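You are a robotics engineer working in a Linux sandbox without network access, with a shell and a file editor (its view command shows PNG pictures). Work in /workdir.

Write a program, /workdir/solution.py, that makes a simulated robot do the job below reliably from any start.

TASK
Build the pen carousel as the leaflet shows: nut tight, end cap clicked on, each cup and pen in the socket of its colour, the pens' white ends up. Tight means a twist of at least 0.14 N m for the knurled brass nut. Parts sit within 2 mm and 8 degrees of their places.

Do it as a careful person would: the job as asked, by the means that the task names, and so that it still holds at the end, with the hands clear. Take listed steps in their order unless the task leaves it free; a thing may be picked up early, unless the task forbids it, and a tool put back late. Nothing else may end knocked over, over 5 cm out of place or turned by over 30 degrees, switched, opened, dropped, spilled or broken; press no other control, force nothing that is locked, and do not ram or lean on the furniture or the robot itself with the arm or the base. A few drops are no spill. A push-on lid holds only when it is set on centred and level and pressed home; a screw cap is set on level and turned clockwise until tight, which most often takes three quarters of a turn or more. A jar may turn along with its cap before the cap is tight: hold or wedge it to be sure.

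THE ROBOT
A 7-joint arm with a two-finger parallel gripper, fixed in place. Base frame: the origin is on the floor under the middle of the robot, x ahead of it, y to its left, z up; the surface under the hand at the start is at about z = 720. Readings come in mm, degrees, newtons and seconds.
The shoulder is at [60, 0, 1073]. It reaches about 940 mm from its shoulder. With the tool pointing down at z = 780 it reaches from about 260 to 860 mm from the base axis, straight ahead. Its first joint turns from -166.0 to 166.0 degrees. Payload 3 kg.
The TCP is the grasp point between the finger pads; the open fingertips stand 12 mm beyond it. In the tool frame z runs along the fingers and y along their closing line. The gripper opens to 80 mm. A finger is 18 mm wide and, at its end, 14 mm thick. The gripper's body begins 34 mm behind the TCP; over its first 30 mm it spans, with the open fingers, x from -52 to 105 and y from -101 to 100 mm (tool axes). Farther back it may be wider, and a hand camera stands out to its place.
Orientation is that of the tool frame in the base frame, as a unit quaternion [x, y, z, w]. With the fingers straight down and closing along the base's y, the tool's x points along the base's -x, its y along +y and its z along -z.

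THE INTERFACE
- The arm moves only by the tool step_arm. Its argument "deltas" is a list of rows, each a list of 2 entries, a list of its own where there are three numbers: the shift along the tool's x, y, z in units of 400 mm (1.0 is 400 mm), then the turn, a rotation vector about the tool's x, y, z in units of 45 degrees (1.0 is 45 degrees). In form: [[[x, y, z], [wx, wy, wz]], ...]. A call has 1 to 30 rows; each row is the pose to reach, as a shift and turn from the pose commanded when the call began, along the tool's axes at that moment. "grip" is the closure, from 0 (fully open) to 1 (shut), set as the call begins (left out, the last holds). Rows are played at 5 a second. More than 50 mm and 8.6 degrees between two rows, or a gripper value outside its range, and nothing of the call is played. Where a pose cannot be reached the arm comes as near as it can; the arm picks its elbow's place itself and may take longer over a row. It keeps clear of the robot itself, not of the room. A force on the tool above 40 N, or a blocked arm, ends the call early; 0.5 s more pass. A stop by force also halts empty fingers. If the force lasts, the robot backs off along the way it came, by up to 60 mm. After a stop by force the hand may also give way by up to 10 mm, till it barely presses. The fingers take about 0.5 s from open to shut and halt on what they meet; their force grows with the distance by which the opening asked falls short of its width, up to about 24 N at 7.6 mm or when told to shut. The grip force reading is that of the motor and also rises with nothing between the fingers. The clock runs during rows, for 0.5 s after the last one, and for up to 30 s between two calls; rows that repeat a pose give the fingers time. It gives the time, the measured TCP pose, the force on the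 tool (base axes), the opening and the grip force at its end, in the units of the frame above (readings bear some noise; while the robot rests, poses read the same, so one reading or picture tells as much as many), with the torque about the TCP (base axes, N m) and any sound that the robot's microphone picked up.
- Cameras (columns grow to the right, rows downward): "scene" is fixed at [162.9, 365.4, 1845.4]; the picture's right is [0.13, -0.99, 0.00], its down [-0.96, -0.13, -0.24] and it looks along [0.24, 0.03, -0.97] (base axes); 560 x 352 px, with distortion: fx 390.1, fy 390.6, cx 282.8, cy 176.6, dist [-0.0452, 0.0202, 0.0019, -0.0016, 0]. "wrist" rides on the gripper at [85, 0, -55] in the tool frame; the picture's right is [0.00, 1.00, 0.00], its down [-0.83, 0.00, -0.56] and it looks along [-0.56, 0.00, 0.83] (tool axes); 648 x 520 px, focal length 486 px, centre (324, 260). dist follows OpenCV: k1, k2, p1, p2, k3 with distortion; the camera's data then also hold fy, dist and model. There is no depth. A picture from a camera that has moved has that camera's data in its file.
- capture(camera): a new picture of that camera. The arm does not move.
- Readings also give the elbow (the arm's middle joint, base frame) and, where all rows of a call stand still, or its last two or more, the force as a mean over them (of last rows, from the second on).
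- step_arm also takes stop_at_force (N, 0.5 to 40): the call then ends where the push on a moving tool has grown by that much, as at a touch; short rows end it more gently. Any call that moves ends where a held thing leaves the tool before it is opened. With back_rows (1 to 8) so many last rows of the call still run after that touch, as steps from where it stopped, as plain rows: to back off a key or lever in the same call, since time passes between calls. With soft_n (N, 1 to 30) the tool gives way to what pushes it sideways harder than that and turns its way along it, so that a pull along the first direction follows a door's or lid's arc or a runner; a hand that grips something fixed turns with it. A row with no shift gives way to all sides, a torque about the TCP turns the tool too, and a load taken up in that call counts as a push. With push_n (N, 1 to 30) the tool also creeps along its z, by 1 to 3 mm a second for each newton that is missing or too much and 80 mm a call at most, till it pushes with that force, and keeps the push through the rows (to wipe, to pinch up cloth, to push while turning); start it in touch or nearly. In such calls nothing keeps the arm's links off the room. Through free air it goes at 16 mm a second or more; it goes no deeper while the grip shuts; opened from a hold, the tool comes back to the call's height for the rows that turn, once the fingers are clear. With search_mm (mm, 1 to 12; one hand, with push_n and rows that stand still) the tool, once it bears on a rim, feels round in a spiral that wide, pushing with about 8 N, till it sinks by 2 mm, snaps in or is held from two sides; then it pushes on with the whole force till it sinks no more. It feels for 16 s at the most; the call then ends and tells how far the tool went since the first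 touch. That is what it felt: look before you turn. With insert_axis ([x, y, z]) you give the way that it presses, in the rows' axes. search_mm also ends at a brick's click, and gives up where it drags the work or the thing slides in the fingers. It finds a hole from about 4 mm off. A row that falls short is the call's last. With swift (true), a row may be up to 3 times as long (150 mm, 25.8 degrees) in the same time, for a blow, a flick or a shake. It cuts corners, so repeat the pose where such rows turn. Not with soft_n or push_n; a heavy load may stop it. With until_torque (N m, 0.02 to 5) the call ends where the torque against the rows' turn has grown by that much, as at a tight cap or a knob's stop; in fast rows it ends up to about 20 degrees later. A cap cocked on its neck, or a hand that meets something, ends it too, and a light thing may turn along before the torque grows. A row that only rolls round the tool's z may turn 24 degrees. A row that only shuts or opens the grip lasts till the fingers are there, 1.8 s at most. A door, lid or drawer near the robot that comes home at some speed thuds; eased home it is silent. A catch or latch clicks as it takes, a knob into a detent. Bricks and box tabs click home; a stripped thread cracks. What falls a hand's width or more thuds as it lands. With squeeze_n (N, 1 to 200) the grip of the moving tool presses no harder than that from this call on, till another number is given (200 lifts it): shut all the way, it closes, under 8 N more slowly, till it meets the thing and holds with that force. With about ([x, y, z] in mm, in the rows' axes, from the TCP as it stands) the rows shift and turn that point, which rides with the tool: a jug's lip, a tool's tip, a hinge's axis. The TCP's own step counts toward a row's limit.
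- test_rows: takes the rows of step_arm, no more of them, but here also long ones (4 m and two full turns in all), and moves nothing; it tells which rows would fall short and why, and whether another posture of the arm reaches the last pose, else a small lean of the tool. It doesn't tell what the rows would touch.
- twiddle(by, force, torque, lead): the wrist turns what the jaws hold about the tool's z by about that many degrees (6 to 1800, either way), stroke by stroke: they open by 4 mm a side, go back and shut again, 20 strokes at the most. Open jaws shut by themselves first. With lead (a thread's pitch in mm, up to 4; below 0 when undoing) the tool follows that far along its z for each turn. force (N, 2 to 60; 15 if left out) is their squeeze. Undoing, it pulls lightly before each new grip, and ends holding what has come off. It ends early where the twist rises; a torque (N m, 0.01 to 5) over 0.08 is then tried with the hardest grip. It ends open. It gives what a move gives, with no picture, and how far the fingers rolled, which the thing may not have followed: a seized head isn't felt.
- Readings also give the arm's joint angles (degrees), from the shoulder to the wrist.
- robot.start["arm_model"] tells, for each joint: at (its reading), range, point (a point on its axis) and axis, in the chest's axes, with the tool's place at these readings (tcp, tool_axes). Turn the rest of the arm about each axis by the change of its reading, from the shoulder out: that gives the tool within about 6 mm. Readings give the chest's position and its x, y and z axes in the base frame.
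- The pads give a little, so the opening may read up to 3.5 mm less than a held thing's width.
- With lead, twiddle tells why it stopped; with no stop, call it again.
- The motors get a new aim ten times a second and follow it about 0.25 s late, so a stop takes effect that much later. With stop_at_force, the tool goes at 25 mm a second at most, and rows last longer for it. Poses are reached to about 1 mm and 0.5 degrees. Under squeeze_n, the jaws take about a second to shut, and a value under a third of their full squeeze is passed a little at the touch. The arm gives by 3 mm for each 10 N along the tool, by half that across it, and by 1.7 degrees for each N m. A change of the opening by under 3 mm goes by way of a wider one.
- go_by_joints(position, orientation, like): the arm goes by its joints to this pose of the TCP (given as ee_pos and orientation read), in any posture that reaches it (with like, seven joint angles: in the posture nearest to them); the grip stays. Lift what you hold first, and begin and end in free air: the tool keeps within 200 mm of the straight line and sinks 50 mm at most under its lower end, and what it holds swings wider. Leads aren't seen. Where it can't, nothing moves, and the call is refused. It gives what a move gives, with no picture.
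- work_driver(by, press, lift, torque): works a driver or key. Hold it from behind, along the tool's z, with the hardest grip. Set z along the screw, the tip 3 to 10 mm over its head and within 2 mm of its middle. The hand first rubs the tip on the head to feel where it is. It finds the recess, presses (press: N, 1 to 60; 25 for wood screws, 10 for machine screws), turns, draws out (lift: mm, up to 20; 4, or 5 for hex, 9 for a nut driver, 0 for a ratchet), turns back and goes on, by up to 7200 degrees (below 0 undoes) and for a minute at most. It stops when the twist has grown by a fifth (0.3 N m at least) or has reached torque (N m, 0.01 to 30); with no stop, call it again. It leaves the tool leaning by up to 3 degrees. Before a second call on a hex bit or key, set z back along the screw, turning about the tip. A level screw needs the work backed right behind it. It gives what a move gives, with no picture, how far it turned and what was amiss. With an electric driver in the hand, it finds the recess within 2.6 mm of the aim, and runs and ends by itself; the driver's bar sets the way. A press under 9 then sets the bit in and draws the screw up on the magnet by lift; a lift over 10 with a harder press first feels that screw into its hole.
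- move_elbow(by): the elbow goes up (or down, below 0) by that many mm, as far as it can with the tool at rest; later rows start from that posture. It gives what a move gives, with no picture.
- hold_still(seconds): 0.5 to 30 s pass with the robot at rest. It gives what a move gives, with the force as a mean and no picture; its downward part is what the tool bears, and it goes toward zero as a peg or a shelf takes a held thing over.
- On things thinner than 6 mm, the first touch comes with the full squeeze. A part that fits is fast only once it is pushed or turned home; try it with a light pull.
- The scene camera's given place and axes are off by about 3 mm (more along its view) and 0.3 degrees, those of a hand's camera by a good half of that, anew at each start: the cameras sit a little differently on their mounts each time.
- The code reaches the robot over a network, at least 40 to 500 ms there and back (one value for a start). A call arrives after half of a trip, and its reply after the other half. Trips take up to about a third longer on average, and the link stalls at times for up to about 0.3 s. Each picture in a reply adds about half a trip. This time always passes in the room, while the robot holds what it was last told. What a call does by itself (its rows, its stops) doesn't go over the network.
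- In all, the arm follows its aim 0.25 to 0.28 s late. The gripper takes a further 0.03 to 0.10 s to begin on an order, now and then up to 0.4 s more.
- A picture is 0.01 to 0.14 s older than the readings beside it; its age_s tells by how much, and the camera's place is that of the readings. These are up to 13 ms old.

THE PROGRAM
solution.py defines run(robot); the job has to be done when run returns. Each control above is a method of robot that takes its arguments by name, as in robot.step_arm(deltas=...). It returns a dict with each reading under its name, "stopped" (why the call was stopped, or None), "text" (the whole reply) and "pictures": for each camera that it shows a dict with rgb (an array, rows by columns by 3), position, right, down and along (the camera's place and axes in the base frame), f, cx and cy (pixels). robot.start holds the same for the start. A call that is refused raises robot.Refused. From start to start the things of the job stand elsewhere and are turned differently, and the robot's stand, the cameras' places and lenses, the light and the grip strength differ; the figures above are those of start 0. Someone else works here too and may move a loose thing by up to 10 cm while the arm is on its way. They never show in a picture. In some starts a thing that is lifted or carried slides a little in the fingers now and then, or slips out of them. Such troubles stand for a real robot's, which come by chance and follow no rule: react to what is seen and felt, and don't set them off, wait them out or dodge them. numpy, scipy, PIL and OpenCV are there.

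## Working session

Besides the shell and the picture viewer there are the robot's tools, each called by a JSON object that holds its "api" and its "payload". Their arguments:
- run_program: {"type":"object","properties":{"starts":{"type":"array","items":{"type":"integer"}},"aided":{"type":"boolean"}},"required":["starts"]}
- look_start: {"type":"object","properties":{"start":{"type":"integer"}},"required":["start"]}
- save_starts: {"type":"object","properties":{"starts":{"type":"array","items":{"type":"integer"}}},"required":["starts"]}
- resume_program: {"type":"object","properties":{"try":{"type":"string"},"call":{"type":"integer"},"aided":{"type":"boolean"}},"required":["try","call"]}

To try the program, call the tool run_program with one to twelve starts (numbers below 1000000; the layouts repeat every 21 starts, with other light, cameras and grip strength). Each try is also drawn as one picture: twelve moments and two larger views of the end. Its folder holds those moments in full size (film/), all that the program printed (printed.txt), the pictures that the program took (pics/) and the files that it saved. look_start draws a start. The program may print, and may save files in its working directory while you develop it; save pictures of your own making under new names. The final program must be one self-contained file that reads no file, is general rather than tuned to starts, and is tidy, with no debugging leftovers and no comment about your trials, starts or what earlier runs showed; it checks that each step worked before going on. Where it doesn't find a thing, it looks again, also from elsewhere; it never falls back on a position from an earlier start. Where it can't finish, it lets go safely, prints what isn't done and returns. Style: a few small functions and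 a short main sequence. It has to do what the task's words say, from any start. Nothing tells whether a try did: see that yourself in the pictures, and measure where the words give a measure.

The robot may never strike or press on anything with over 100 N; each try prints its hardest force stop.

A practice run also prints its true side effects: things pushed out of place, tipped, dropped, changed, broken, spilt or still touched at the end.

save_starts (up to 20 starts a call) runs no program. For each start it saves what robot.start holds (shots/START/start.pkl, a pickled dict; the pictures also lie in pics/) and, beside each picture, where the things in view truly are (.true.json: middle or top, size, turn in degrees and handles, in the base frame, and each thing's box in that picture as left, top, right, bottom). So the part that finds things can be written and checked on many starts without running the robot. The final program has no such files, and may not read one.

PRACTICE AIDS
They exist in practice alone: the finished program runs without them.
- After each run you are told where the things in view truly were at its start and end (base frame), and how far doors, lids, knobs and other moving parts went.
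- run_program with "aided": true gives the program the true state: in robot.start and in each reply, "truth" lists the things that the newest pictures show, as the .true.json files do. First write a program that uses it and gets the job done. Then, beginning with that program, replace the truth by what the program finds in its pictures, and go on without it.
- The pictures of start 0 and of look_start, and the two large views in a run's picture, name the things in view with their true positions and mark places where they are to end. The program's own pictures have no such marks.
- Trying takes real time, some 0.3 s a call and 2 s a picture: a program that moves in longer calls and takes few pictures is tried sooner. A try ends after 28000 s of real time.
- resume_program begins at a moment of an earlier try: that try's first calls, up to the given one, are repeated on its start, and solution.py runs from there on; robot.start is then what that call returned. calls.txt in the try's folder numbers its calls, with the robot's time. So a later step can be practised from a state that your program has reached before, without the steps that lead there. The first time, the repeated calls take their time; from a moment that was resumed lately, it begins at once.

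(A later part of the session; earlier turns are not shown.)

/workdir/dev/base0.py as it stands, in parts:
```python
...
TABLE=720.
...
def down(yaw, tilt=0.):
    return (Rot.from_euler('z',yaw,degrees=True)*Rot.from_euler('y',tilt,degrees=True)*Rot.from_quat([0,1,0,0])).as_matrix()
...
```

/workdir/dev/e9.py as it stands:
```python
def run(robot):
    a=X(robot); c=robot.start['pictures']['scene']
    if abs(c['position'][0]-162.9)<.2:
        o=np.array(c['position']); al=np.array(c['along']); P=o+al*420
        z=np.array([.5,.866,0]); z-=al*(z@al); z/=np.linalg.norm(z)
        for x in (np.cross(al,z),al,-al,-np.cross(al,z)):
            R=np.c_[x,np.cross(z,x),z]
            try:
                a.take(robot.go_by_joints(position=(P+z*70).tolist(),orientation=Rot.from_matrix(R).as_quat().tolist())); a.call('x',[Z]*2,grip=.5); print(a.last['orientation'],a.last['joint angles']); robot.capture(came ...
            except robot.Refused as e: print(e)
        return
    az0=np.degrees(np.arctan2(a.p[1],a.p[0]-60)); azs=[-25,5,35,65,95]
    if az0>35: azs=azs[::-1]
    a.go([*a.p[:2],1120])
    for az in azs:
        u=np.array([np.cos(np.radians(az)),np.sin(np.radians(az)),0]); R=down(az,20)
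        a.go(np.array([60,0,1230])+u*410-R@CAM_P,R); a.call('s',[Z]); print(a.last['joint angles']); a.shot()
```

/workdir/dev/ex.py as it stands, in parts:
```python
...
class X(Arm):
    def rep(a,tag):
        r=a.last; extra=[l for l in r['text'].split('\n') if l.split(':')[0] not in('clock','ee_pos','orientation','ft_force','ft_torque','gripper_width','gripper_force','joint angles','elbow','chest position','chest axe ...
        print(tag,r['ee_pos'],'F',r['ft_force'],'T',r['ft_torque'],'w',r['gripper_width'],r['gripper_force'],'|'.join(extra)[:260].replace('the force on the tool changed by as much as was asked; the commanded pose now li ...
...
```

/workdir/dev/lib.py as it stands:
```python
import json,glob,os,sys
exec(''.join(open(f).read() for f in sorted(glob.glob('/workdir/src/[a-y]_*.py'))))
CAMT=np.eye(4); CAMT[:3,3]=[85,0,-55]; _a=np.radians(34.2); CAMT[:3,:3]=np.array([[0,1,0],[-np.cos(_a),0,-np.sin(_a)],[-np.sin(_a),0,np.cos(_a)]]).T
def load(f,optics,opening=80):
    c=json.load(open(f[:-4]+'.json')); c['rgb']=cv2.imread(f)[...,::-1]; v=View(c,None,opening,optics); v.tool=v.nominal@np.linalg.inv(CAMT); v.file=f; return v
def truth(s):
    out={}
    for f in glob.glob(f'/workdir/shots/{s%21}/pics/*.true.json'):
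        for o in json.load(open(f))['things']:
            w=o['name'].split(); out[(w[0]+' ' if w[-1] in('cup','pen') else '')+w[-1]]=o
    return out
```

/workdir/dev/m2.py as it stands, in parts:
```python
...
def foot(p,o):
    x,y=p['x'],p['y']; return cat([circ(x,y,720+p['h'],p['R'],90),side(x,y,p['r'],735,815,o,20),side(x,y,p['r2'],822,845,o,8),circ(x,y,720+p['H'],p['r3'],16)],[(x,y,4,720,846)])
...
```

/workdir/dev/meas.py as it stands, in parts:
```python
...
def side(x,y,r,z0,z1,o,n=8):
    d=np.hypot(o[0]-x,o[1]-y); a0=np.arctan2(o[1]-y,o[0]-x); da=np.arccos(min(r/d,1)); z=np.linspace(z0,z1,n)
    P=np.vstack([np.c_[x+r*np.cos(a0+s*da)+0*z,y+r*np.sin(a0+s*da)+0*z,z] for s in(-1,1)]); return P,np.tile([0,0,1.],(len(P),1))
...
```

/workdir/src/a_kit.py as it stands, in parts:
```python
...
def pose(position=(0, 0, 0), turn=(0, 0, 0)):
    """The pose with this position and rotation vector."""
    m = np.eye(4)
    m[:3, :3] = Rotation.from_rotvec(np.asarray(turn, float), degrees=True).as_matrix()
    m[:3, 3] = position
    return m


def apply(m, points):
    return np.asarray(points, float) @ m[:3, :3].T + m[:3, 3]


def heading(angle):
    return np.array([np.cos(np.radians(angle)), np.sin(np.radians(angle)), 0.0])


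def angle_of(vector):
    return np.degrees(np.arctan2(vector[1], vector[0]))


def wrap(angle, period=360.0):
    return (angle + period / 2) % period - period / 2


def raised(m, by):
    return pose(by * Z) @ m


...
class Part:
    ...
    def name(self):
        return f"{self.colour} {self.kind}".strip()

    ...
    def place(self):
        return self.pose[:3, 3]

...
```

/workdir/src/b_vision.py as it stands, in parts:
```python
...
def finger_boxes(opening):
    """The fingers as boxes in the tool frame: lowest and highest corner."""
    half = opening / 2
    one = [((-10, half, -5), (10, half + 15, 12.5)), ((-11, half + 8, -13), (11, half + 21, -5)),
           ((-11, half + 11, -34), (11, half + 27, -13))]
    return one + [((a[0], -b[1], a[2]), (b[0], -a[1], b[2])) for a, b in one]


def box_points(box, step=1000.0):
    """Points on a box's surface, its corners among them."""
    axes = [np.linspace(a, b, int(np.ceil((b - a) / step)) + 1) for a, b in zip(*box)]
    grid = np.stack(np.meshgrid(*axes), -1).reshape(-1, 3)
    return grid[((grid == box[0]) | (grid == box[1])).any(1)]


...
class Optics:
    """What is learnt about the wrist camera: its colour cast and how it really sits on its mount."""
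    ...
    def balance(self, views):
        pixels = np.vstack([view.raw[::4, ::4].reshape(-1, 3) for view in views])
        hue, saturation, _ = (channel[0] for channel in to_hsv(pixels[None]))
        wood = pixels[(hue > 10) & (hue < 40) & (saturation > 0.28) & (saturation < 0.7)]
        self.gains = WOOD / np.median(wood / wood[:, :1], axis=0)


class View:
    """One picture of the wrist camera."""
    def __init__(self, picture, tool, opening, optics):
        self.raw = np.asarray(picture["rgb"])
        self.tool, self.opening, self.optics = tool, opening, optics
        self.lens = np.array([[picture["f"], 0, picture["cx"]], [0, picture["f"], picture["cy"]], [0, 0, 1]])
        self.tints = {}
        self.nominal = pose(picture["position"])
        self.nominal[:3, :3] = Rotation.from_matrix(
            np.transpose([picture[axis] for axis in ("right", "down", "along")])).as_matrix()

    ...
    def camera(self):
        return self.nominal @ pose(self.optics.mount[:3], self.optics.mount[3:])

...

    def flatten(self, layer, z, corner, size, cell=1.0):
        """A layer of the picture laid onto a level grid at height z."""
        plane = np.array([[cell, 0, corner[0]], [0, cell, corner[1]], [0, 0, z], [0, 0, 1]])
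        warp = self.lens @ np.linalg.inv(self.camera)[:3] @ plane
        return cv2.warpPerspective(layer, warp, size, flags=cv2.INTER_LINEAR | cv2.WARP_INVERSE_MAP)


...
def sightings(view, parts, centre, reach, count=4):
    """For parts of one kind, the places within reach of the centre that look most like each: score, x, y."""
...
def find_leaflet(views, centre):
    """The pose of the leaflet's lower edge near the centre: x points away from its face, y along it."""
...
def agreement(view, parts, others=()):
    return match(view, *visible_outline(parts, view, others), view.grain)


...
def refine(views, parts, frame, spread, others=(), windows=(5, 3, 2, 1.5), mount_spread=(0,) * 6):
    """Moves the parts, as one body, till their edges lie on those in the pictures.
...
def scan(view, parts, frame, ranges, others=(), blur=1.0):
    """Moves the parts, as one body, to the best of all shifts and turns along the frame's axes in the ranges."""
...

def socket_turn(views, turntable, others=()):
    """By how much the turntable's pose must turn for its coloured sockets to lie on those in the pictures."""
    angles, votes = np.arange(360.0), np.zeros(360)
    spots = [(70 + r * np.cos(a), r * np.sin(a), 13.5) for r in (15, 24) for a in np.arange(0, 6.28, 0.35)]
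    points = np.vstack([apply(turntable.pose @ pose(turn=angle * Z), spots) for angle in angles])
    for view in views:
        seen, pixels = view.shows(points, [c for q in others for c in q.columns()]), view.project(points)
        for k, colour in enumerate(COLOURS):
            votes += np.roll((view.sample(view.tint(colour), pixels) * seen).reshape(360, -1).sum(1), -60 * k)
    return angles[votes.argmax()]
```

```bash
cd /workdir; cat > src/c_arm.py <<'E'


# ---------------------------------------------------------------- the hand among the things

FINGERS_DOWN = pose(turn=180 * Y)
FINGERTIP = 12.3        # beyond the TCP
PALM = 34.0             # behind the TCP
MAX_STRETCH = 708.0     # from the shoulder to the wrist
ROLLS = (-110.0, 200.0)
HAND = np.vstack([box_points(box, 7.0) for box in (
    ((-23, -103, -75), (23, 103, -PALM)), ((-27, -103, -115), (27, 103, -75)),      # body
    ((-53, -17, -80), (-27, 17, -42)),                                              # box on its side
    ((76, -14, -82), (108, 14, -48)), ((27, -6, -98), (55, 6, -78)), ((55, -6, -88), (76, 6, -68)),  # camera
    ((-36, -91, -150), (36, -30, -110)))]                                           # cuff
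    + [45 * heading(angle) - z * Z for angle in range(0, 360, 10) for z in range(106, 200, 10)])


def tool_pose(position, yaw, tilt=0.0):
    """Fingers down. Yaw 0 has the camera on the -x side; a positive tilt lifts the camera's side."""
    return pose(position, yaw * Z) @ pose(turn=tilt * Y) @ FINGERS_DOWN


def azimuth(position):
    return angle_of(position - SHOULDER)


def roll_of(tool):
    """The wrist's turn: 0 with the camera toward the robot."""
    return wrap(angle_of(tool[:, 1]) - 90 - azimuth(tool[:3, 3]) - 45) + 45


def wrist_of(tool):
    axis = tool[:3, 2]
    flange = tool[:3, 3] - 210 * axis
    inward = SHOULDER - flange - axis * ((SHOULDER - flange) @ axis)
    return flange + 88 * inward / np.linalg.norm(inward)


def stretch(tool):
    return np.linalg.norm(wrist_of(tool) - SHOULDER)


def path(start, end):
    """Poses from start to end, a row apart, that turn the wrist the way its range allows."""
    ends = []
    for tool in (start, end):
        yaw = azimuth(tool[:3, 3]) + roll_of(tool)
        lean = Rotation.from_matrix((pose(turn=-yaw * Z) @ tool @ FINGERS_DOWN)[:3, :3]).as_rotvec(degrees=True)
        ends.append(np.r_[tool[:3, 3], yaw, lean])
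    change = ends[1] - ends[0]
    count = int(max(np.linalg.norm(change[:3]) / 40, np.linalg.norm(change[3:]) / 7.8)) + 1
    least = min(350, *(np.hypot(*(e[:2] - SHOULDER[:2])) for e in ends))
    poses = []
    for state in np.linspace(*ends, count + 1)[1:]:
        out = state[:2] - SHOULDER[:2]
        state[:2] += out * max(0, least / np.hypot(*out) - 1)
        poses.append(pose(state[:3], state[3] * Z) @ pose(turn=state[4:]) @ FINGERS_DOWN)
    return poses


class Obstacles:
    """Upright cylinders, and convex solids given as a frame and the planes that bound them in it."""

    def __init__(self, columns, solids):
        self.columns, self.solids = np.array(columns).reshape(-1, 5), solids

    def gap(self, points):
        """The least distance of the points from anything, if they come straight down to their places."""
        low, high = points.min(0) - 40, points.max(0) + 40
        x, y, radius, _, top = self.columns.T
        near = (x + radius > low[0]) & (x - radius < high[0]) & (y + radius > low[1]) & (y - radius < high[1])
        x, y, radius, _, top = self.columns[near & (top > low[2])].T
        beside = np.hypot(points[:, :1] - x, points[:, 1:2] - y) - radius
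        gaps = [np.maximum(beside, points[:, 2:] - top).min(initial=40)]
        for frame, planes in self.solids:
            local = apply(np.linalg.inv(frame), points)
            gaps.append((local @ planes[:, :3].T - planes[:, 3]).max(1).min())
        return min(gaps)

    def clearance(self, tool, opening):
        """The least gap that the hand, its fingers and the forearm leave."""
        hand = apply(tool, HAND)
        fingers = apply(tool, np.vstack([box_points(box, 6.0) for box in finger_boxes(opening)]))
        forearm = wrist_of(tool) + np.outer(np.linspace(0, 0.3, 8), SHOULDER - wrist_of(tool))
        under_arm = np.vstack([forearm + 45 * heading(angle) - 60 * Z for angle in range(0, 360, 45)])
        return min(self.gap(hand), self.gap(fingers), self.gap(under_arm), hand[:, 2].min() - TABLE)


def ranked(tools, obstacles, opening, lift=0.0, roll=0.0):
    """The tool poses in reach, best first, each with its clearance. They must also be in reach when lifted."""
    scored = []
    for tool in tools:
        reach = max(stretch(tool), stretch(raised(tool, lift)))
        if reach < MAX_STRETCH and ROLLS[0] < roll_of(tool) < ROLLS[1]:
            clearance = obstacles.clearance(tool, opening)
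            tilt = np.degrees(np.arccos(np.clip(-tool[2, 2], -1, 1)))
            cost = (-4 * min(clearance, 4) - min(clearance, 12) + 0.3 * tilt + 0.2 * max(0, reach - 680)
                    + 0.01 * abs(roll_of(tool) - roll) + 0.05 * max(0, abs(roll_of(tool) - 45) - 120))
            scored.append((cost, clearance, tool))
    return [(clearance, tool) for _, clearance, tool in sorted(scored, key=lambda entry: entry[0])]


# ---------------------------------------------------------------- the arm

class Trouble(Exception):
    """A step didn't go as it should."""


class Arm:
    STILL = [[0, 0, 0], [0, 0, 0]]

    def __init__(self, robot):
        self.robot, self.optics = robot, Optics()
        self.read(robot.start)

    def read(self, reply):
        self.reply = reply
        self.tool = pose(reply["ee_pos"], Rotation.from_quat(reply["orientation"]).as_rotvec(degrees=True))
        self.opening = reply["gripper_width"]
        return reply

    @property
    def position(self):
        return self.tool[:3, 3]

    def rows(self, poses):
        steps = [np.linalg.inv(self.tool) @ p for p in poses]
        return [[(s[:3, 3] / 400).tolist(), (Rotation.from_matrix(s[:3, :3]).as_rotvec(degrees=True) / 45).tolist()]
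                for s in steps]

    def step(self, rows, **options):
        return self.read(self.robot.step_arm(deltas=rows, **options))

    def reaches(self, poses):
        picked = poses[::-1][::len(poses) // 30 + 1][::-1]
        return not self.robot.test_rows(deltas=self.rows(picked))["would fall short"]

    def follow(self, poses, opening=None):
        """Moves through free air."""
        options = {} if opening is None else {"grip": float(np.clip(1 - opening / 80, 0, 1))}
        poses = poses + poses[-1:] * (len(poses) > 2)
        for first in range(0, len(poses), 30):
            reply = self.step(self.rows(poses[first:first + 30]), **options)
            if reply["stopped"]:
                raise Trouble(f"the arm was stopped: {reply['stopped']}")

    def move(self, tool, opening=None):
        self.follow(path(self.tool, tool), opening)

    def settle(self, tool, tolerance=0.4):
        """Moves, and corrects till the readings are close to the pose."""
        for _ in range(5):
            self.move(tool)
            if np.linalg.norm((self.position - tool[:3, 3]) * (1, 1, 0.4)) < tolerance:
                return

    def feel(self, tool, step, force):
        """Moves straight to a pose in short rows. True if it got there without the push growing by that force."""
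        way = tool[:3, 3] - self.position
        count = int(np.linalg.norm(way) / step) + 1
        poses = [pose(-way * k / count) @ tool for k in range(count - 1, -1, -1)]
        return not any(self.step(self.rows(poses[first:first + 30]), stop_at_force=force)["stopped"]
                       for first in range(0, count, 30))

    def grip(self, opening):
        return self.step([self.STILL], grip=float(np.clip(1 - opening / 80, 0, 1)))

    def look(self):
        picture = self.robot.capture(camera="wrist")["pictures"]["wrist"]
        return View(picture, self.tool, self.opening, self.optics)
E
cat > src/d_job.py <<'E'


# ---------------------------------------------------------------- the bench: where things are

ON_TABLE = (3, 3, 0, 0, 0, 0)           # spreads of a thing that stands upright
TURNING = (3, 3, 0, 0, 0, 3)
IN_FINGERS = (2, 0.5, 2, 0.7, 2, 3)     # along and about the tool's axes
SURE = 0.55                             # score of a sighting that can be trusted
SPINDLE_TOP = TABLE + SHAPES["foot"].height


def is_sure(part, score):
    return score > SURE * (0.6 if part.kind == "turntable" else 1)


class Bench:
    def __init__(self, arm):
        self.arm = arm
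        self.parts = [Part(kind, colour) for kind in SHAPES for colour in (COLOURS if kind in ("cup", "pen") else [""])]
        self.foot, self.turntable, self.ring = (self.of_kind(kind)[0] for kind in ("foot", "turntable", "ring"))
        self.foot.fitted = True
        self.held, self.in_tool = None, None
        self.solids = {}
        self.views = []

    def of_kind(self, kind):
        return [part for part in self.parts if part.kind == kind]

    def others(self, *parts):
        return [part for part in self.parts if part not in parts and part.pose is not None]

    def obstacles(self, *without):
        columns = [c for part in self.others(self.held, *without) for c in part.columns()]
        if not self.turntable.fitted and self.turntable not in (self.held, *without):
            columns.append((*self.turntable.place[:2], 96, TABLE, TABLE + 14))
        return Obstacles(columns, list(self.solids.values()))

    def look(self):
        if self.held:
            self.held.pose = self.arm.tool @ self.in_tool
        return self.arm.look()

    def travel(self, tool, opening=None):
        """Goes to a pose over the top of everything."""
        obstacles, start = self.obstacles(), self.arm.tool
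        load = np.zeros((0, 3))
        if self.held:
            load = apply(self.in_tool, [self.held.shape.radius * heading(angle) for angle in range(0, 360, 10)])
        for height in np.arange(max(start[2, 3], tool[2, 3]), 1250, 20):
            up, over = (raised(t, height - t[2, 3]) for t in (start, tool))
            level = path(up, over)
            if all(obstacles.clearance(t, 80) > 15 and (not self.held or obstacles.gap(apply(t, load)) > 12)
                   for t in [up] + level):
                break
        if height > start[2, 3] + 1:
            self.arm.move(up)
        self.arm.follow(level, opening)
        if height > tool[2, 3] + 1:
            self.arm.move(tool)

    def sweep(self, radius, pitch, azimuths):
        """Pictures from high over the table, on an arc round the robot."""
        if abs(azimuths[0] - azimuth(self.arm.position)) > abs(azimuths[-1] - azimuth(self.arm.position)):
            azimuths = azimuths[::-1]
        if self.arm.position[2] < 1100:
            self.arm.move(raised(self.arm.tool, 1100 - self.arm.position[2]))
        views = []
        for angle in azimuths:
            self.arm.move(tool_pose(SHOULDER + radius * heading(angle) + 70 * Z, angle, 34 - pitch), 80)
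            views.append(self.look())
        return views

    def identify(self, views, parts):
        """Places the parts where the views agree best; returns those that weren't seen clearly."""
        missing = []
        for part in parts:
            part.pose = None
        for kind in SHAPES:
            group = [part for part in parts if part.kind == kind]
            seen = [view.everywhere(group) for view in views if group]
            for part in group:
                found = np.array([s for one in seen for s in one[part] if self.is_free(part, s[1:])] + [(0, 0, 0)])
                together = np.linalg.norm(found[:, None, 1:] - found[:, 1:], axis=2) < 7
                found = found[together[(together @ found[:, 0] ** 3).argmax()]]
                if is_sure(part, found[:, 0].max()):
                    part.pose = pose((*np.average(found[:, 1:], 0, found[:, 0] ** 3), part.rest))
                else:
                    missing.append(part)
        return missing

    def is_free(self, part, xy):
        """Whether the part could be standing there: not inside another one, nor on the leaflet."""
        if "leaflet" in self.solids:
            behind, along, _ = apply(np.linalg.inv(self.solids["leaflet"][0]), (*xy, TABLE))
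            if behind > 0 and abs(along) < LEAFLET_WIDTH / 2:
                return False
        return all(np.linalg.norm(other.place[:2] - xy) > other.shape.radius + part.shape.radius - 20 * other.fitted
                   for other in self.others(part, self.held))

    def survey(self):
        """Finds all the parts, the pens' block and the leaflet."""
        views = self.sweep(480, 8, np.arange(-35, 106, 28))
        self.arm.optics.balance(views)
        middle = 35 if self.identify(views, [self.foot]) else azimuth(self.foot.place)
        views += self.sweep(630, 20, middle + np.arange(-55, 56, 22))
        missing = self.identify(views, self.parts)
        for radius, pitch, offset in ((560, 10, 10), (420, 2, 0), (650, 14, -10)):
            if missing:
                views += self.sweep(radius, pitch, middle + offset + np.arange(-72, 73, 18))
                missing = self.identify(views, missing)
        if missing:
            raise Trouble("can't find: " + ", ".join(part.name for part in missing))
        self.views = views
        self.turntable.pose = self.turntable.pose @ pose(turn=socket_turn(views, self.turntable) * Z)
        self.map_leaflet()
        self.calibrate()
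        for part in self.others(self.turntable, self.ring):
            refine(views, [part], part.pose, ON_TABLE, self.others(part), (3, 2))
        self.map_block()

    def map_leaflet(self):
        score, frame = find_leaflet(self.views, self.foot.place)
        if score > 0.8:
            lean, half = np.radians(23), LEAFLET_WIDTH / 2 + 6
            self.solids["leaflet"] = frame, np.array([(-np.cos(lean), 0, np.sin(lean), 4), (1, 0, 0, 220),
                                                      (0, 1, 0, half), (0, -1, 0, half), (0, 0, 1, 272)])

    def map_block(self):
        pens = np.array([pen.place[:2] for pen in self.of_kind("pen")], np.float32)
        centre, size, angle = cv2.minAreaRect(pens)
        a, b = np.array(size) / 2 + 25
        self.solids["block"] = pose((*centre, TABLE), angle * Z), np.array(
            [(1, 0, 0, a), (-1, 0, 0, a), (0, 1, 0, b), (0, -1, 0, b), (0, 0, 1, 37)])

    def calibrate(self):
        """Learns how the camera sits, from pictures of the turntable taken with the wrist turned all round."""
        turntable, views = self.turntable, []
        angle = azimuth(turntable.place)
        spot = SHOULDER + heading(angle) * min(np.hypot(*(turntable.place - SHOULDER)[:2]), 740)
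        for roll, height in ((-90, 200), (0, 290), (90, 175), (180, 200)):
            self.travel(tool_pose((*spot[:2], TABLE + height), angle + roll))
            views.append(self.look())
        if not self.locate(turntable, views[-1]):
            raise Trouble("lost sight of the turntable")
        refine(views, [turntable], turntable.pose, TURNING, self.others(turntable), (10, 7, 4, 3, 2, 1.5),
               (3, 3, 3, 0.3, 0.3, 0.3))

    def locate(self, part, view, reach=125):
        """Measures a loose part near where it was last seen. False if the picture doesn't show it."""
        found = [s for s in sightings(view, [part], part.place, reach)[part] if self.is_free(part, s[1:])]
        if not found or not is_sure(part, found[0][0]):
            return False
        part.pose = pose((*found[0][1:], part.rest), angle_of(part.pose[:, 0]) * Z)
        others = self.others(part)
        if part is self.turntable:
            part.pose = part.pose @ pose(turn=socket_turn([view], part, others) * Z)
        if part is self.ring:
            scan(view, [part], part.pose, (0, 0, 0, 0, 0, np.arange(-30, 30, 2)), others, 2)
        refine([view], [part], part.pose, TURNING, others)
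        return True

    def measure_carousel(self, view):
        """Brings the place of the foot and the turn of the turntable up to date. False if they don't show."""
        body = [part for part in self.parts if part.fitted and part.kind in ("foot", "bearing")]
        if self.turntable.fitted:
            body = [self.turntable]
        riders = [part for part in self.parts if part.fitted and part not in body]
        before, others = body[0].pose, self.others(*body)
        if self.turntable.fitted and agreement(view, body, others) < 0.45:
            self.turntable.pose = before @ pose(turn=socket_turn([view], self.turntable, [self.held] * bool(self.held)) * Z)
            for part in riders:
                part.pose = self.turntable.pose @ np.linalg.inv(before) @ part.pose
            before = self.turntable.pose
        refine([view], body, before, TURNING, others)
        for part in riders:
            part.pose = body[0].pose @ np.linalg.inv(before) @ part.pose
        return agreement(view, body, others) > 0.4

    def measure_held(self, view):
        """Brings the held part's place in the fingers up to date. False if it doesn't show there."""
        part, tool = self.held, self.arm.tool
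        spread = IN_FINGERS if part.kind in ("ring", "turntable") else IN_FINGERS[:5] + (0,)
        refine([view], [part], tool, spread, windows=(6, 4, 2.5, 2))
        if agreement(view, [part]) < 0.5:
            part.pose = tool @ self.in_tool
            scan(view, [part], tool, (np.arange(-8, 8.1, 1), 0, np.arange(-3, 14, 1), 0, np.arange(-15, 15.1, 2.5), 0), blur=2.5)
            refine([view], [part], tool, spread, windows=(6, 4, 2.5, 2))
        self.in_tool = np.linalg.inv(tool) @ part.pose
        return agreement(view, [part]) > 0.4


# ---------------------------------------------------------------- the job

def grip_height(shape, tilt):
    """Height of the TCP above the part's underside, with the fingertips just clear of what is under them."""
    lean = np.radians(abs(tilt))
    return max(shape.hold, shape.ledge + 1.4 + FINGERTIP * np.cos(lean) + 9 * np.sin(lean))


class Job(Bench):
    def grips(self, part, obstacles):
        """Ways to grip a part where it stands, best first."""
        yaws = np.arange(0, 360, 7.5)
        if part is self.turntable:
            yaws = angle_of(part.pose[:, 0]) + np.arange(30, 390, 60)
        tilts = (0, -5, 5, -10, 10, -15, 15, -20, 20, 27, 35)
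        tools = [tool_pose(part.place + grip_height(part.shape, tilt) * Z, yaw, tilt) for tilt in tilts for yaw in yaws]
        return ranked(tools, obstacles, part.shape.width + 12, 160, 20)

    def first_in_reach(self, choices, lift):
        for clearance, tool in choices[:12]:
            above = raised(tool, lift)
            if clearance > 1.5 and self.arm.reaches(path(raised(self.arm.tool, 1), above) + path(above, tool)):
                return tool
        raise Trouble("no room for the hand")

    def pick(self, part):
        """Looks for the part, grips it and lifts it."""
        shape, arm = part.shape, self.arm
        lift = 70 if part.kind == "pen" else TABLE + 175 - part.place[2] - min(grip_height(shape, 0), 40)
        for _ in range(6):
            expected = part.pose
            tool = self.first_in_reach(self.grips(part, self.obstacles(part)), lift)
            self.travel(raised(tool, lift), 80)
            if not self.locate(part, self.look()):
                self.search(part)
                continue
            if np.linalg.norm(part.place - expected[:3, 3]) > 5:
                continue
            near = max(shape.height + FINGERTIP + 12 - (tool[2, 3] - part.place[2]), 15)
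            arm.move(pose(part.place - expected[:3, 3] + near * Z) @ tool, shape.width + 12)
            view = self.look()
            refine([view], [part], part.pose, TURNING, self.others(part))
            if agreement(view, [part], self.others(part)) > 0.4 and self.take(part, pose(part.place - expected[:3, 3]) @ tool, near):
                return
            arm.move(raised(arm.tool, tool[2, 3] + lift - arm.position[2]))
        raise Trouble(f"can't get hold of the {part.name}")

    def take(self, part, tool, near):
        """Goes down round the part and shuts the fingers. True if they hold it."""
        arm = self.arm
        arm.settle(raised(tool, near), 0.7)
        arm.feel(tool, 3.5, 8)
        if abs(arm.position[2] - tool[2, 3]) > 2.5:
            return False
        arm.settle(tool, 0.6)
        arm.grip(0)
        if abs(arm.opening - part.shape.width) > 4:
            arm.grip(part.shape.width + 12)
            return False
        self.held, self.in_tool = part, np.linalg.inv(arm.tool) @ part.pose
        self.in_tool[1, 3] = -self.in_tool[1, 2] * (arm.position[2] - part.place[2])
        return True

    def search(self, part):
        """Looks all over the table for a part that isn't where it was."""
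        last = part.pose
        for radius, pitch in ((520, 12), (630, 20), (420, 2)):
            if not self.identify(self.sweep(radius, pitch, azimuth(last[:3, 3]) + np.arange(-30, 31, 20)), [part]):
                return
        part.pose = last
        raise Trouble(f"can't find the {part.name}")

    def let_go(self):
        part, self.held = self.held, None
        part.pose = self.arm.tool @ self.in_tool
        self.arm.grip(part.shape.width + 10)

    def goal(self, part):
        """The pose in which the part is to end."""
        frame = self.turntable.pose if self.turntable.fitted else self.foot.pose
        frame = raised(frame, TABLE + part.shape.seat - frame[2, 3])
        if part.colour:
            return frame @ pose(turn=60 * COLOURS.index(part.colour) * Z) @ pose((70 if part.kind == "cup" else 33) * X)
        return frame

    def tool_for(self, goal, turn):
        """The tool pose that puts the held part upright on a goal, turned by an angle, but no lower than the spindle allows."""
        tool = goal @ pose(turn=turn * Z) @ np.linalg.inv(self.in_tool)
        if np.linalg.norm((goal[:3, 3] - self.foot.place)[:2]) < 20:
            tool = raised(tool, max(0, SPINDLE_TOP - PALM + 2 - tool[2, 3]))
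        return tool

    def best_turn(self, goal, lift):
        """The turn of the held part on its goal that leaves the hand most room."""
        part = self.held
        turns = np.arange(0, 360, 60 if part is self.ring else 7.5)
        tools = [self.tool_for(goal, turn) for turn in turns]
        axial = [p for p in self.parts if p.fitted and not part.colour and np.linalg.norm((goal[:3, 3] - p.place)[:2]) < 20]
        choices = ranked(tools, self.obstacles(*axial), part.shape.width + 10, lift, roll_of(self.arm.tool))
        tool = self.first_in_reach(choices, lift)
        return next(turn for turn, option in zip(turns, tools) if option is tool)

    def line_up(self, turn, gap):
        """Holds the part over its place, a gap above the mouth, going by a new picture. Returns the seated tool pose."""
        part = self.held
        if abs(self.arm.opening - part.shape.width) > 4:
            self.held = None
            raise Trouble(f"the {part.name} slipped out")
        view = self.look()
        if not self.measure_held(view):
            raise Trouble(f"can't see the {part.name} in the fingers")
        if part is not self.turntable and not self.measure_carousel(view):
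            raise Trouble("can't see the carousel")
        above = raised(self.goal(part), part.shape.mouth - part.shape.seat + gap)
        self.arm.settle(self.tool_for(above, turn))
        return self.tool_for(self.goal(part), turn)

    def depth(self):
        """How far the held part is below the mouth of its place."""
        return TABLE + self.held.shape.mouth - (self.arm.tool @ self.in_tool)[2, 3]

    def insert(self):
        """Carries the held part to its place and lowers it as far as it goes."""
        part, arm, shape = self.held, self.arm, self.held.shape
        rise = shape.mouth - shape.seat
        turn = self.best_turn(self.goal(part), rise + 30)
        self.travel(self.tool_for(raised(self.goal(part), rise + 25), turn))
        self.line_up(turn, 10)
        for attempt in range(6):
            seated = self.line_up(turn, 4)
            entry = min(rise, 7)
            entered = arm.feel(self.tool_for(raised(self.goal(part), rise - entry), turn), 0.8, 7)
            if not entered and self.depth() < 3.5:
                arm.step([arm.STILL] * 2, push_n=8, search_mm=3, insert_axis=(-arm.tool[2, :3]).tolist())
            if self.depth() > 3.5:
                seated[:2, 3] = arm.position[:2] if not entered else seated[:2, 3]
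                if part.kind in ("nut", "cap"):
                    arm.feel(seated, 0.8, 6)
                    return
                if arm.position[2] - seated[2, 3] > 6:
                    arm.feel(raised(seated, 4), 3.5, 9)
                arm.feel(raised(seated, -1.0 * (seated[2, 3] > SPINDLE_TOP - PALM + 3.5 or bool(part.colour))), 0.8, 6)
                if arm.position[2] - seated[2, 3] < 3:
                    return
            arm.move(raised(arm.tool, self.depth() + 10))
        raise Trouble(f"the {part.name} won't go into its place")

    def withdraw(self, part):
        """Lets go of a part in its place and lifts the hand off."""
        self.let_go()
        goal = self.goal(part)
        part.pose = goal @ pose(turn=(angle_of(part.pose[:, 0]) - angle_of(goal[:, 0])) * Z)
        part.fitted = True
        self.arm.move(raised(self.arm.tool, max(TABLE + 185 - self.arm.position[2], 50)))

    def check(self, part):
        view = self.look()
        self.measure_carousel(view)
        if part is self.ring:
            refine([view], [part], part.pose, (0.3, 0.3, 0, 0, 0, 3), self.others(part))
        return agreement(view, [part], self.others(part)) > 0.4

    def tighten(self, nut):
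        arm, lead = self.arm, 2.8
        self.let_go()
        start = nut.place[2]
        lowest = TABLE + nut.shape.seat + FINGERTIP + 2
        yaw = azimuth(self.foot.place) + 45
        arm.move(raised(arm.tool, 25))
        arm.move(tool_pose((*self.foot.place[:2], arm.position[2]), yaw))
        arm.settle(tool_pose((*self.foot.place[:2], start + FINGERTIP + 1), yaw))
        for _ in range(8):
            room = arm.position[2] - lowest
            by, pitch = (min(1800, 360 * room / lead), lead) if room > 1 else (720, 0.1)
            reply = arm.read(arm.robot.twiddle(by=by, force=15, torque=0.18, lead=pitch))
            if "rose to the torque" in reply["text"]:
                self.held = nut
                return
        raise Trouble("the nut doesn't get tight")

    def press_cap(self, cap):
        reply = self.arm.step([self.arm.STILL] * 10, push_n=25, insert_axis=(-self.arm.tool[2, :3]).tolist())

    def fit(self, part):
        self.pick(part)
        self.insert()
        if part.kind == "nut":
            self.tighten(part)
        if part.kind == "cap":
            self.press_cap(part)
        self.withdraw(part)
        self.check(part)

    def in_order(self):
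        kinds = ("bearing", "turntable", "sleeve", "ring", "collar", "nut", "cap", "cup", "pen")
        return [part for kind in kinds for part in self.of_kind(kind)]


def run(robot):
    job = Job(Arm(robot))
    try:
        job.survey()
        for part in job.in_order():
            job.fit(part)
    except (Trouble, robot.Refused) as trouble:
        print("Not finished:", trouble)
E
python3 - <<'E'
s=open('/workdir/src/b_vision.py').read()
s=s.replace('''    def flatten(''','''    def everywhere(self, parts):
        """The sightings of parts of one kind anywhere in the picture."""
        new = [part for part in parts if part not in self.sighted]
        if new:
            eye, along = self.camera[:3, 3], self.camera[:3, 2]
            drop = eye[2] - TABLE
            self.sighted.update(sightings(self, new, eye - along * drop / along[2], 0.8 * drop))
        return self.sighted

    def flatten(''').replace("        self.tints = {}\n","        self.tints, self.sighted = {}, {}\n")
open('/workdir/src/b_vision.py','w').write(s)
E
grep -h "test_rows\|fall short" -r runs/*/printed.txt | cut -c1-400 | head -5; grep -h "twiddle\|torque asked" runs/010_start0/printed.txt | cut -c1-600 | head
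```

```text
{'stopped': None, 'text': 'would fall short: row 2 (row 2: the arm is stretched; short by 164.0 mm and 0.0 degrees; no clear posture reaches the last pose from here)', 'would fall short': 'row 2 (row 2: the arm is stretched; short by 164.0 mm and 0.0 degrees; no clear posture reaches the last pose from here)', 'truth': [{'name': 'carousel foot', 'centre': [414.0, 559.0, 784.0], 'size': [140.0, 140
stopped: the twist at the wrist rose to the torque asked for
```

```bash
cd /workdir; sed -i 's/return not self.robot.test_rows(deltas=self.rows(picked))\["would fall short"\]/return not str(self.robot.test_rows(deltas=self.rows(picked)).get("would fall short")).startswith("row")/' src/c_arm.py
cat > dev/fake.py <<'E'
from lib import *
import time
RGB=dict(red=(170,25,25),orange=(210,90,15),yellow=(200,160,15),green=(25,110,40),blue=(25,60,150),purple=(80,35,130))
W_=(225,225,220)
def tubes(p):
    k=p.kind; c=RGB.get(p.colour)
    if k=='foot': return [(0,0,70,0,0,8,(60,60,62)),(0,0,4,0,8,128,(30,30,30))]
    if k=='bearing': return [(0,0,22,18,0,10,(170,170,170)),(0,0,18,9,0,9.8,(40,40,40)),(0,0,9,4.5,0,10,(170,170,170))]
    if k=='turntable':
        L=[(0,0,98.3,4.4,0,5,W_),(0,0,11.5,4.4,5,68,W_)]
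        for i,n in enumerate(COLOURS):
            h=heading(60*i); c=RGB[n]; L+=[(70*h[0],70*h[1],25.4,23.3,5,13.5,c),(70*h[0],70*h[1],23.3,0,5,6,tuple(.8*np.array(c))),(33*h[0],33*h[1],8.3,6.2,5,13.5,c)]
        return L
    if k=='ring': return [(0,0,44,12,0,6,W_),(0,0,17,12,6,16,W_)]+[(*(33*heading(60*i))[:2],6.6,0,5,6.05,(70,50,40)) for i in range(6)]
    if k=='cup': return [(0,0,22,20,0,42,c),(0,0,20,0,0,2,c)]
    if k=='nut': return [(0,0,14,4.5,0,14,(210,170,50))]
    if k=='collar': return [(0,0,15,4.5,0,9,(130,130,132))]
    if k=='sleeve': return [(0,0,17,13.1,0,46,(200,160,115))]
    if k=='cap': return [(0,0,9,0,0,16,(35,35,37))]
    if k=='pen': return [(0,0,6,0,0,125,c),(0,0,5.5,0,125,134,W_)]
class Fake:
    class Refused(Exception): pass
    def __init__(s,layout,seed=0):
        s.rng=np.random.default_rng(seed); s.parts=[]; s.clock=0; s.n=0; s.pics=0
        for n,m in layout['parts'].items():
            w=n.split(); s.parts.append(Part(w[-1],w[0] if len(w)>1 else '',np.array(m)))
        s.leaf=np.array(layout['leaflet']); s.block=np.array(layout['block']); s.bs=layout['bs']
        s.cmd=tool_pose((300,300,1054),0); s.tool=s.cmd; s.w=80; s.held=None; s.mount=pose((.5,2,-1),(.1,-.1,.1)); s.start=s.reply(); s.hook=None
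    def reply(s,stop=None,text=''):
        s.n+=1
        return dict(clock=s.clock,ee_pos=s.tool[:3,3].round(1).tolist(),orientation=Rotation.from_matrix(s.tool[:3,:3]).as_quat().round(4).tolist(),gripper_width=s.w,gripper_force=0,stopped=stop,text=text,ft_force=[0,0,0],ft_torque=[0,0,0],**{'joint angles':[0]*7,'mean force':[0,0,0]})
    def get(s,k): return [p for p in s.parts if p.kind==k][0]
    def test_rows(s,deltas): return {'would fall short':'none','text':'','stopped':None}
    def hold_still(s,seconds): s.clock+=seconds; return s.reply()
    def twiddle(s,by,force,torque,lead):
        n=s.get('nut'); d=min(n.place[2]-821,min(by,900)/120); n.pose=raised(n.pose,-d); s.tool=s.cmd=raised(s.cmd,-d/3*lead); s.clock+=55; s.held=None; s.w=36
        return s.reply(text='rose to the torque' if n.place[2]<821.01 else '')
    def floor(s,p):
        f=s.get('foot'); d=np.linalg.norm((p.place-f.place)[:2])
        if d<80: return 839 if p.kind=='nut' else TABLE+p.shape.seat
        return p.rest
    def step_arm(s,deltas,grip=None,stop_at_force=None,push_n=None,**kw):
        assert 1<=len(deltas)<=30; prev=np.eye(4); stop=None; text=''
        if grip is not None:
            w=80*(1-grip)
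            if s.held and w>s.w+1:
                p=s.held; s.held=None; p.pose=pose((*p.place[:2],s.floor(p)),angle_of(p.pose[:,0])*Z)
            if not s.held:
                for p in s.parts:
                    q=apply(np.linalg.inv(p.pose),s.tool[:3,3])
                    if p.kind!='foot' and w<p.shape.width<=s.w+1 and np.hypot(*q[:2])<7 and p.shape.ledge<q[2]-11<p.shape.height-2:
                        s.held=p; s.inn=np.linalg.inv(s.tool)@p.pose; s.inn[1,3]=0; s.w=p.shape.width-.8; break
                else: s.w=w
        base=s.cmd
        for sh,tu in deltas:
            m=pose(np.array(sh)*400,np.array(tu)*45); d=np.linalg.inv(prev)@m; prev=m
            if np.linalg.norm(m[:3,3]-(m@np.linalg.inv(d))[:3,3])>50 or Rotation.from_matrix(d[:3,:3]).magnitude()>np.radians(8.6): raise s.Refused('long row')
            s.cmd=base@m; s.clock+=.2
            if stretch(s.cmd)>719: print('FAKE stretched')
            if s.held:
                s.held.pose=s.cmd@s.inn; under=s.floor(s.held)-s.held.place[2]
                if under>.3 and stop_at_force: s.cmd=raised(s.cmd,under); stop='force'; break
        if push_n: text='click'
        s.clock+=.7; s.tool=pose(s.rng.normal(0,.2,3))@s.cmd
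        if s.held: s.held.pose=s.tool@s.inn
        if s.hook: s.hook(s)
        return s.reply(stop,text)
    def capture(s,camera):
        s.pics+=1; N=s.tool@CAMT; C=N@s.mount; H,W=520,648; f=485.8
        u,v=np.meshgrid(np.arange(W,dtype=np.float32),np.arange(H,dtype=np.float32)); D=np.dstack([(u-324)/f,(v-260)/f,u*0+1])@C[:3,:3].T.astype(np.float32); o=C[:3,3]
        T=(TABLE-o[2])/np.minimum(D[...,2],-1e-3); P=o+T[...,None]*D; img=(np.array([130,101,77.])*(1+.04*np.sin(P[...,:1]/4))).astype(np.float32); Ci=np.linalg.inv(C); L=np.array([.3,.2,.93])
        def roi(m,lo,hi):
            q=apply(Ci@m,box_points((lo,hi)))
            if q[:,2].max()<5: return
            uv=f*q[:,:2]/np.maximum(q[:,2:],5)+[324,260]; a=np.clip(uv.min(0),0,[W,H]).astype(int); b=np.clip(uv.max(0)+2,0,[W,H]).astype(int)
            if (b>a).all(): sl=np.s_[a[1]:b[1],a[0]:b[0]]; return sl,apply(np.linalg.inv(m),o),D[sl]@m[:3,:3]
        def put(sl,t,ok,n,m,c):
            ok=ok&(t>0)&(t<T[sl]); T[sl][ok]=t[ok]; n=np.broadcast_to(n,t.shape+(3,))[ok]@m[:3,:3].T; img[sl][ok]=np.array(c)*(.55+.45*(n@L))[:,None]
        def box(m,lo,hi,c):
            r=roi(m,lo,hi)
            if r: sl,e,d=r; a=(np.array(lo)-e)/d; b=(np.array(hi)-e)/d; t0=np.minimum(a,b); t=t0.max(2); put(sl,t,t<np.maximum(a,b).min(2),-np.sign(d)*(t0==t[...,None]),m,c)
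        with np.errstate(all='ignore'):
          for p in s.parts:
            for x,y,ro,ri,z0,z1,c in tubes(p):
                m=p.pose@pose((x,y,0)); r=roi(m,(-ro,-ro,z0),(ro,ro,z1))
                if not r: continue
                sl,e,d=r
                for z,sg in((z0,-1),(z1,1)):
                    t=(z-e[2])/d[...,2]; rr=np.hypot(e[0]+t*d[...,0],e[1]+t*d[...,1]); put(sl,t,(rr<ro)&(rr>=ri),sg*Z,m,c)
                A=(d[...,:2]**2).sum(2); B=d[...,:2]@e[:2]
                for R,sg in((ro,-1),(ri,1)):
                    if R: t=(-B+sg*np.sqrt(B*B-A*(e[:2]@e[:2]-R*R)))/A; q=e+t[...,None]*d; put(sl,t,(q[...,2]>z0)&(q[...,2]<z1),-sg*q*(1,1,0)/R,m,c)
          for lo,hi in finger_boxes(s.w): box(s.tool,lo,hi,(50,50,50))
          box(s.block,(-s.bs[0],-s.bs[1],0),(*s.bs,36),(215,175,120)); box(s.leaf@pose(turn=28*Y),(0,-210,0),(2,210,297),(290,290,290))
        img=cv2.GaussianBlur(img,(0,0),.6)+s.rng.normal(0,1.5,img.shape)
        return dict(stopped=None,text='',pictures={'wrist':dict(rgb=np.clip(img,0,255).astype(np.uint8),position=N[:3,3].tolist(),right=N[:3,0].tolist(),down=N[:3,1].tolist(),along=N[:3,2].tolist(),f=f,cx=324,cy=260)})
def layout0():
    t=truth(0); P={n:pose((*o['centre'][:2],728 if 'pen' in n else 720),(o['yaw']+90)*Z) for n,o in t.items()}
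    for n,xy in {'nut':(525.7,426.2),'cap':(455.3,447.6),'purple cup':(49,694),'purple pen':(631,452)}.items(): P[n]=pose((*xy,728 if 'pen' in n else 720))
    c,sz,a=cv2.minAreaRect(np.array([m[:2,3] for n,m in P.items() if 'pen' in n],np.float32))
    return dict(parts=P,leaflet=pose((601,655,720),55*Z),block=pose((*c,720),a*Z),bs=np.array(sz)/2+24)
E
cat > src/z_dev.py <<'E'


# ---- development logging
import pickle, time, traceback, functools
LOG = []
class Spy:
    def __init__(s, robot): s.r = robot; s.start = robot.start; s.Refused = robot.Refused; s.n = 0; s.depth = 0; s.clock = 0; s.f = open('log.txt', 'w'); s.calls = []
    def say(s, t): s.f.write(f"{s.n:4d} {' ' * s.depth}{t}\n"); s.f.flush()
    def __getattr__(s, name):
        def call(**kw):
            r = getattr(s.r, name)(**kw); s.n += 1
            s.calls.append((name, kw, {k: v for k, v in r.items() if k not in ('pictures', 'truth')}))
            if name == 'capture': s.say('PIC')
            elif name == 'test_rows': s.say('test ' + str(r.get('would fall short'))[:150])
            else:
                s.clock = r['clock']
                known = ('clock', 'ee_pos', 'orientation', 'ft_force', 'ft_torque', 'gripper_width', 'gripper_force', 'joint angles', 'elbow', 'chest position', 'chest axes', 'stops so far', "joints allow a turn about the tool's z of", 'truth', 'mean force')
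                extra = '|'.join(l for l in r['text'].split('\n') if l.split(':')[0] not in known).replace("the force on the tool changed by as much as was asked; the commanded pose now lies on the row's line, as far along as the tool got", 'touch')[:300]
                s.say(f". {name[:4]}{len(kw.get('deltas', []))} { {k: np.round(v, 2).tolist() for k, v in kw.items() if k != 'deltas'} or ''} {r['ee_pos']} F{r['ft_force']} w{r['gripper_width']} {extra}")
            return r
        return call
SPY = None
def brief(v):
    if isinstance(v, Part): return v.name + (str(v.place.round(1)) + '%.1f' % angle_of(v.pose[:, 0]) if v.pose is not None else '')
    if isinstance(v, np.ndarray) and v.shape == (4, 4): return f"{v[:3, 3].round(1)}roll{roll_of(v):.0f}tilt{np.degrees(np.arcsin(v[2, 0])):.1f}"
    if isinstance(v, (list, tuple)): return '[' + ','.join(brief(x) for x in v[:3]) + ']'
    if isinstance(v, (float, np.floating)): return '%.2f' % v
    return str(v) if isinstance(v, (int, bool, str, np.bool_)) or v is None else ''
def traced(f, enter=False):
    @functools.wraps(f)
    def g(*a, **k):
        if enter: SPY.say(f"> {f.__name__} {' '.join(brief(x) for x in a)} t={SPY.clock:.0f}")
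        SPY.depth += 1
        try: r = f(*a, **k)
        except Exception as e:
            SPY.say(f"! {f.__name__} {e!r}"); raise
        finally: SPY.depth -= 1
        more = ''
        if f.__name__ == 'measure_held': m = a[0].in_tool; more = f"in_tool {m[:3, 3].round(2)} axis {np.degrees(m[:2, 2]).round(1)}"
        if f.__name__ == 'measure_carousel': more = brief(a[0].turntable if a[0].turntable.fitted else a[0].foot)
        if f.__name__ == 'calibrate': more = str(a[0].arm.optics.mount.round(2))
        if f.__name__ == 'first_in_reach': more = 'clear %.1f' % [c for c, t in a[1] if t is r][0]
        SPY.say(f"< {f.__name__} {' '.join(brief(x) for x in a if isinstance(x, Part) or f.__name__ == 'agreement')} = {brief(r)} {more}")
        return r
    return g
def state(job): return dict(parts={p.name: (None if p.pose is None else p.pose.round(5).tolist(), p.fitted) for p in job.parts}, solids={k: [x.round(5).tolist() for x in v] for k, v in job.solids.items()}, gains=job.arm.optics.gains.tolist(), mount=job.arm.optics.mount.tolist(), held=job.held and job.held.name, in_tool=None if job.in_tool is None else job.in_tool.tolist())
STATES = {}
_look = Bench.look
def look(job):
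    v = _look(job); STATES[SPY.n] = dict(state(job), tool=job.arm.tool.tolist(), opening=job.arm.opening); return v
Bench.look = look
agreement = traced(agreement)
for _c in (Bench, Job):
    for _n in 'identify calibrate locate measure_carousel measure_held first_in_reach take best_turn check is_fitted'.split():
        if _n in _c.__dict__: setattr(_c, _n, traced(_c.__dict__[_n]))
    for _n in 'survey search pick insert tighten press_cap fit park make_room withdraw inspect stand_up'.split():
        if _n in _c.__dict__: setattr(_c, _n, traced(_c.__dict__[_n], True))
_run = run
def run(robot):
    global SPY
    SPY = Spy(robot)
    try: (globals().get('dev_run') or _run)(SPY)
    except Exception: print(traceback.format_exc()[-900:])
    print('calls', SPY.n, 'clock', SPY.clock, 'cpu', round(time.process_time()))
    pickle.dump((SPY.calls, STATES), open('calls.pkl', 'wb'))
E
cat > dev/tf.py <<'E'
from fake import *
exec(open('/workdir/src/z_dev.py').read())
os.makedirs('/tmp/f0',exist_ok=True); os.chdir('/tmp/f0')
r=Fake(layout0()); run(r); print(r.pics)
for p in r.parts: print(p.name,(p.place-r.get('foot').place).round(1),end='; ')
E
cd dev; export OMP_NUM_THREADS=1; time python3 tf.py; grep -v '^ *[0-9]* *\. ' /tmp/f0/log.txt | tail -30
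```

```text
Not finished: lost sight of the turntable
calls 37 clock 49.900000000000134 cpu 71
16
foot [0. 0. 0.]; bearing [-157.  -92.    0.]; turntable [-142.  159.    0.]; sleeve [  94. -222.    0.]; ring [ -36. -190.    0.]; collar [ 339. -225.    0.]; red cup [  32. -311.    0.]; red pen [ 229. -175.    8.]; orange cup [-314.   86.    0.]; orange pen [ 161. -190.    8.]; yellow cup [-312.  239.    0.]; yellow pen [ 201. -217.    8.]; green cup [ 259. -384.    0.]; green pen [ 257. -134.    8.]; blue cup [-234.   -5.    0.]; blue pen [ 189. -148.    8.]; nut [ 111.7 -132.8    0. ]; cap [  41.3 -111.4    0. ]; purple cup [-365.  135.    0.]; purple pen [ 217. -107.    8.];    0 > survey  t=0
   3  PIC
   5  PIC
   7  PIC
   9  PIC
  11  PIC
  13  PIC
  13  < identify  = [] 
  15  PIC
  17  PIC
  19  PIC
  21  PIC
  23  PIC
  25  PIC
  25  < identify  = [] 
  28   PIC
  31   PIC
  34   PIC
  37   PIC
  37   < locate turntable[271.2 716.7 720. ]65.0 = False 
  37   ! calibrate Trouble('lost sight of the turntable')
  37  ! survey Trouble('lost sight of the turntable')
real	1m4.673s
user	1m3.596s
sys	0m7.191s
```

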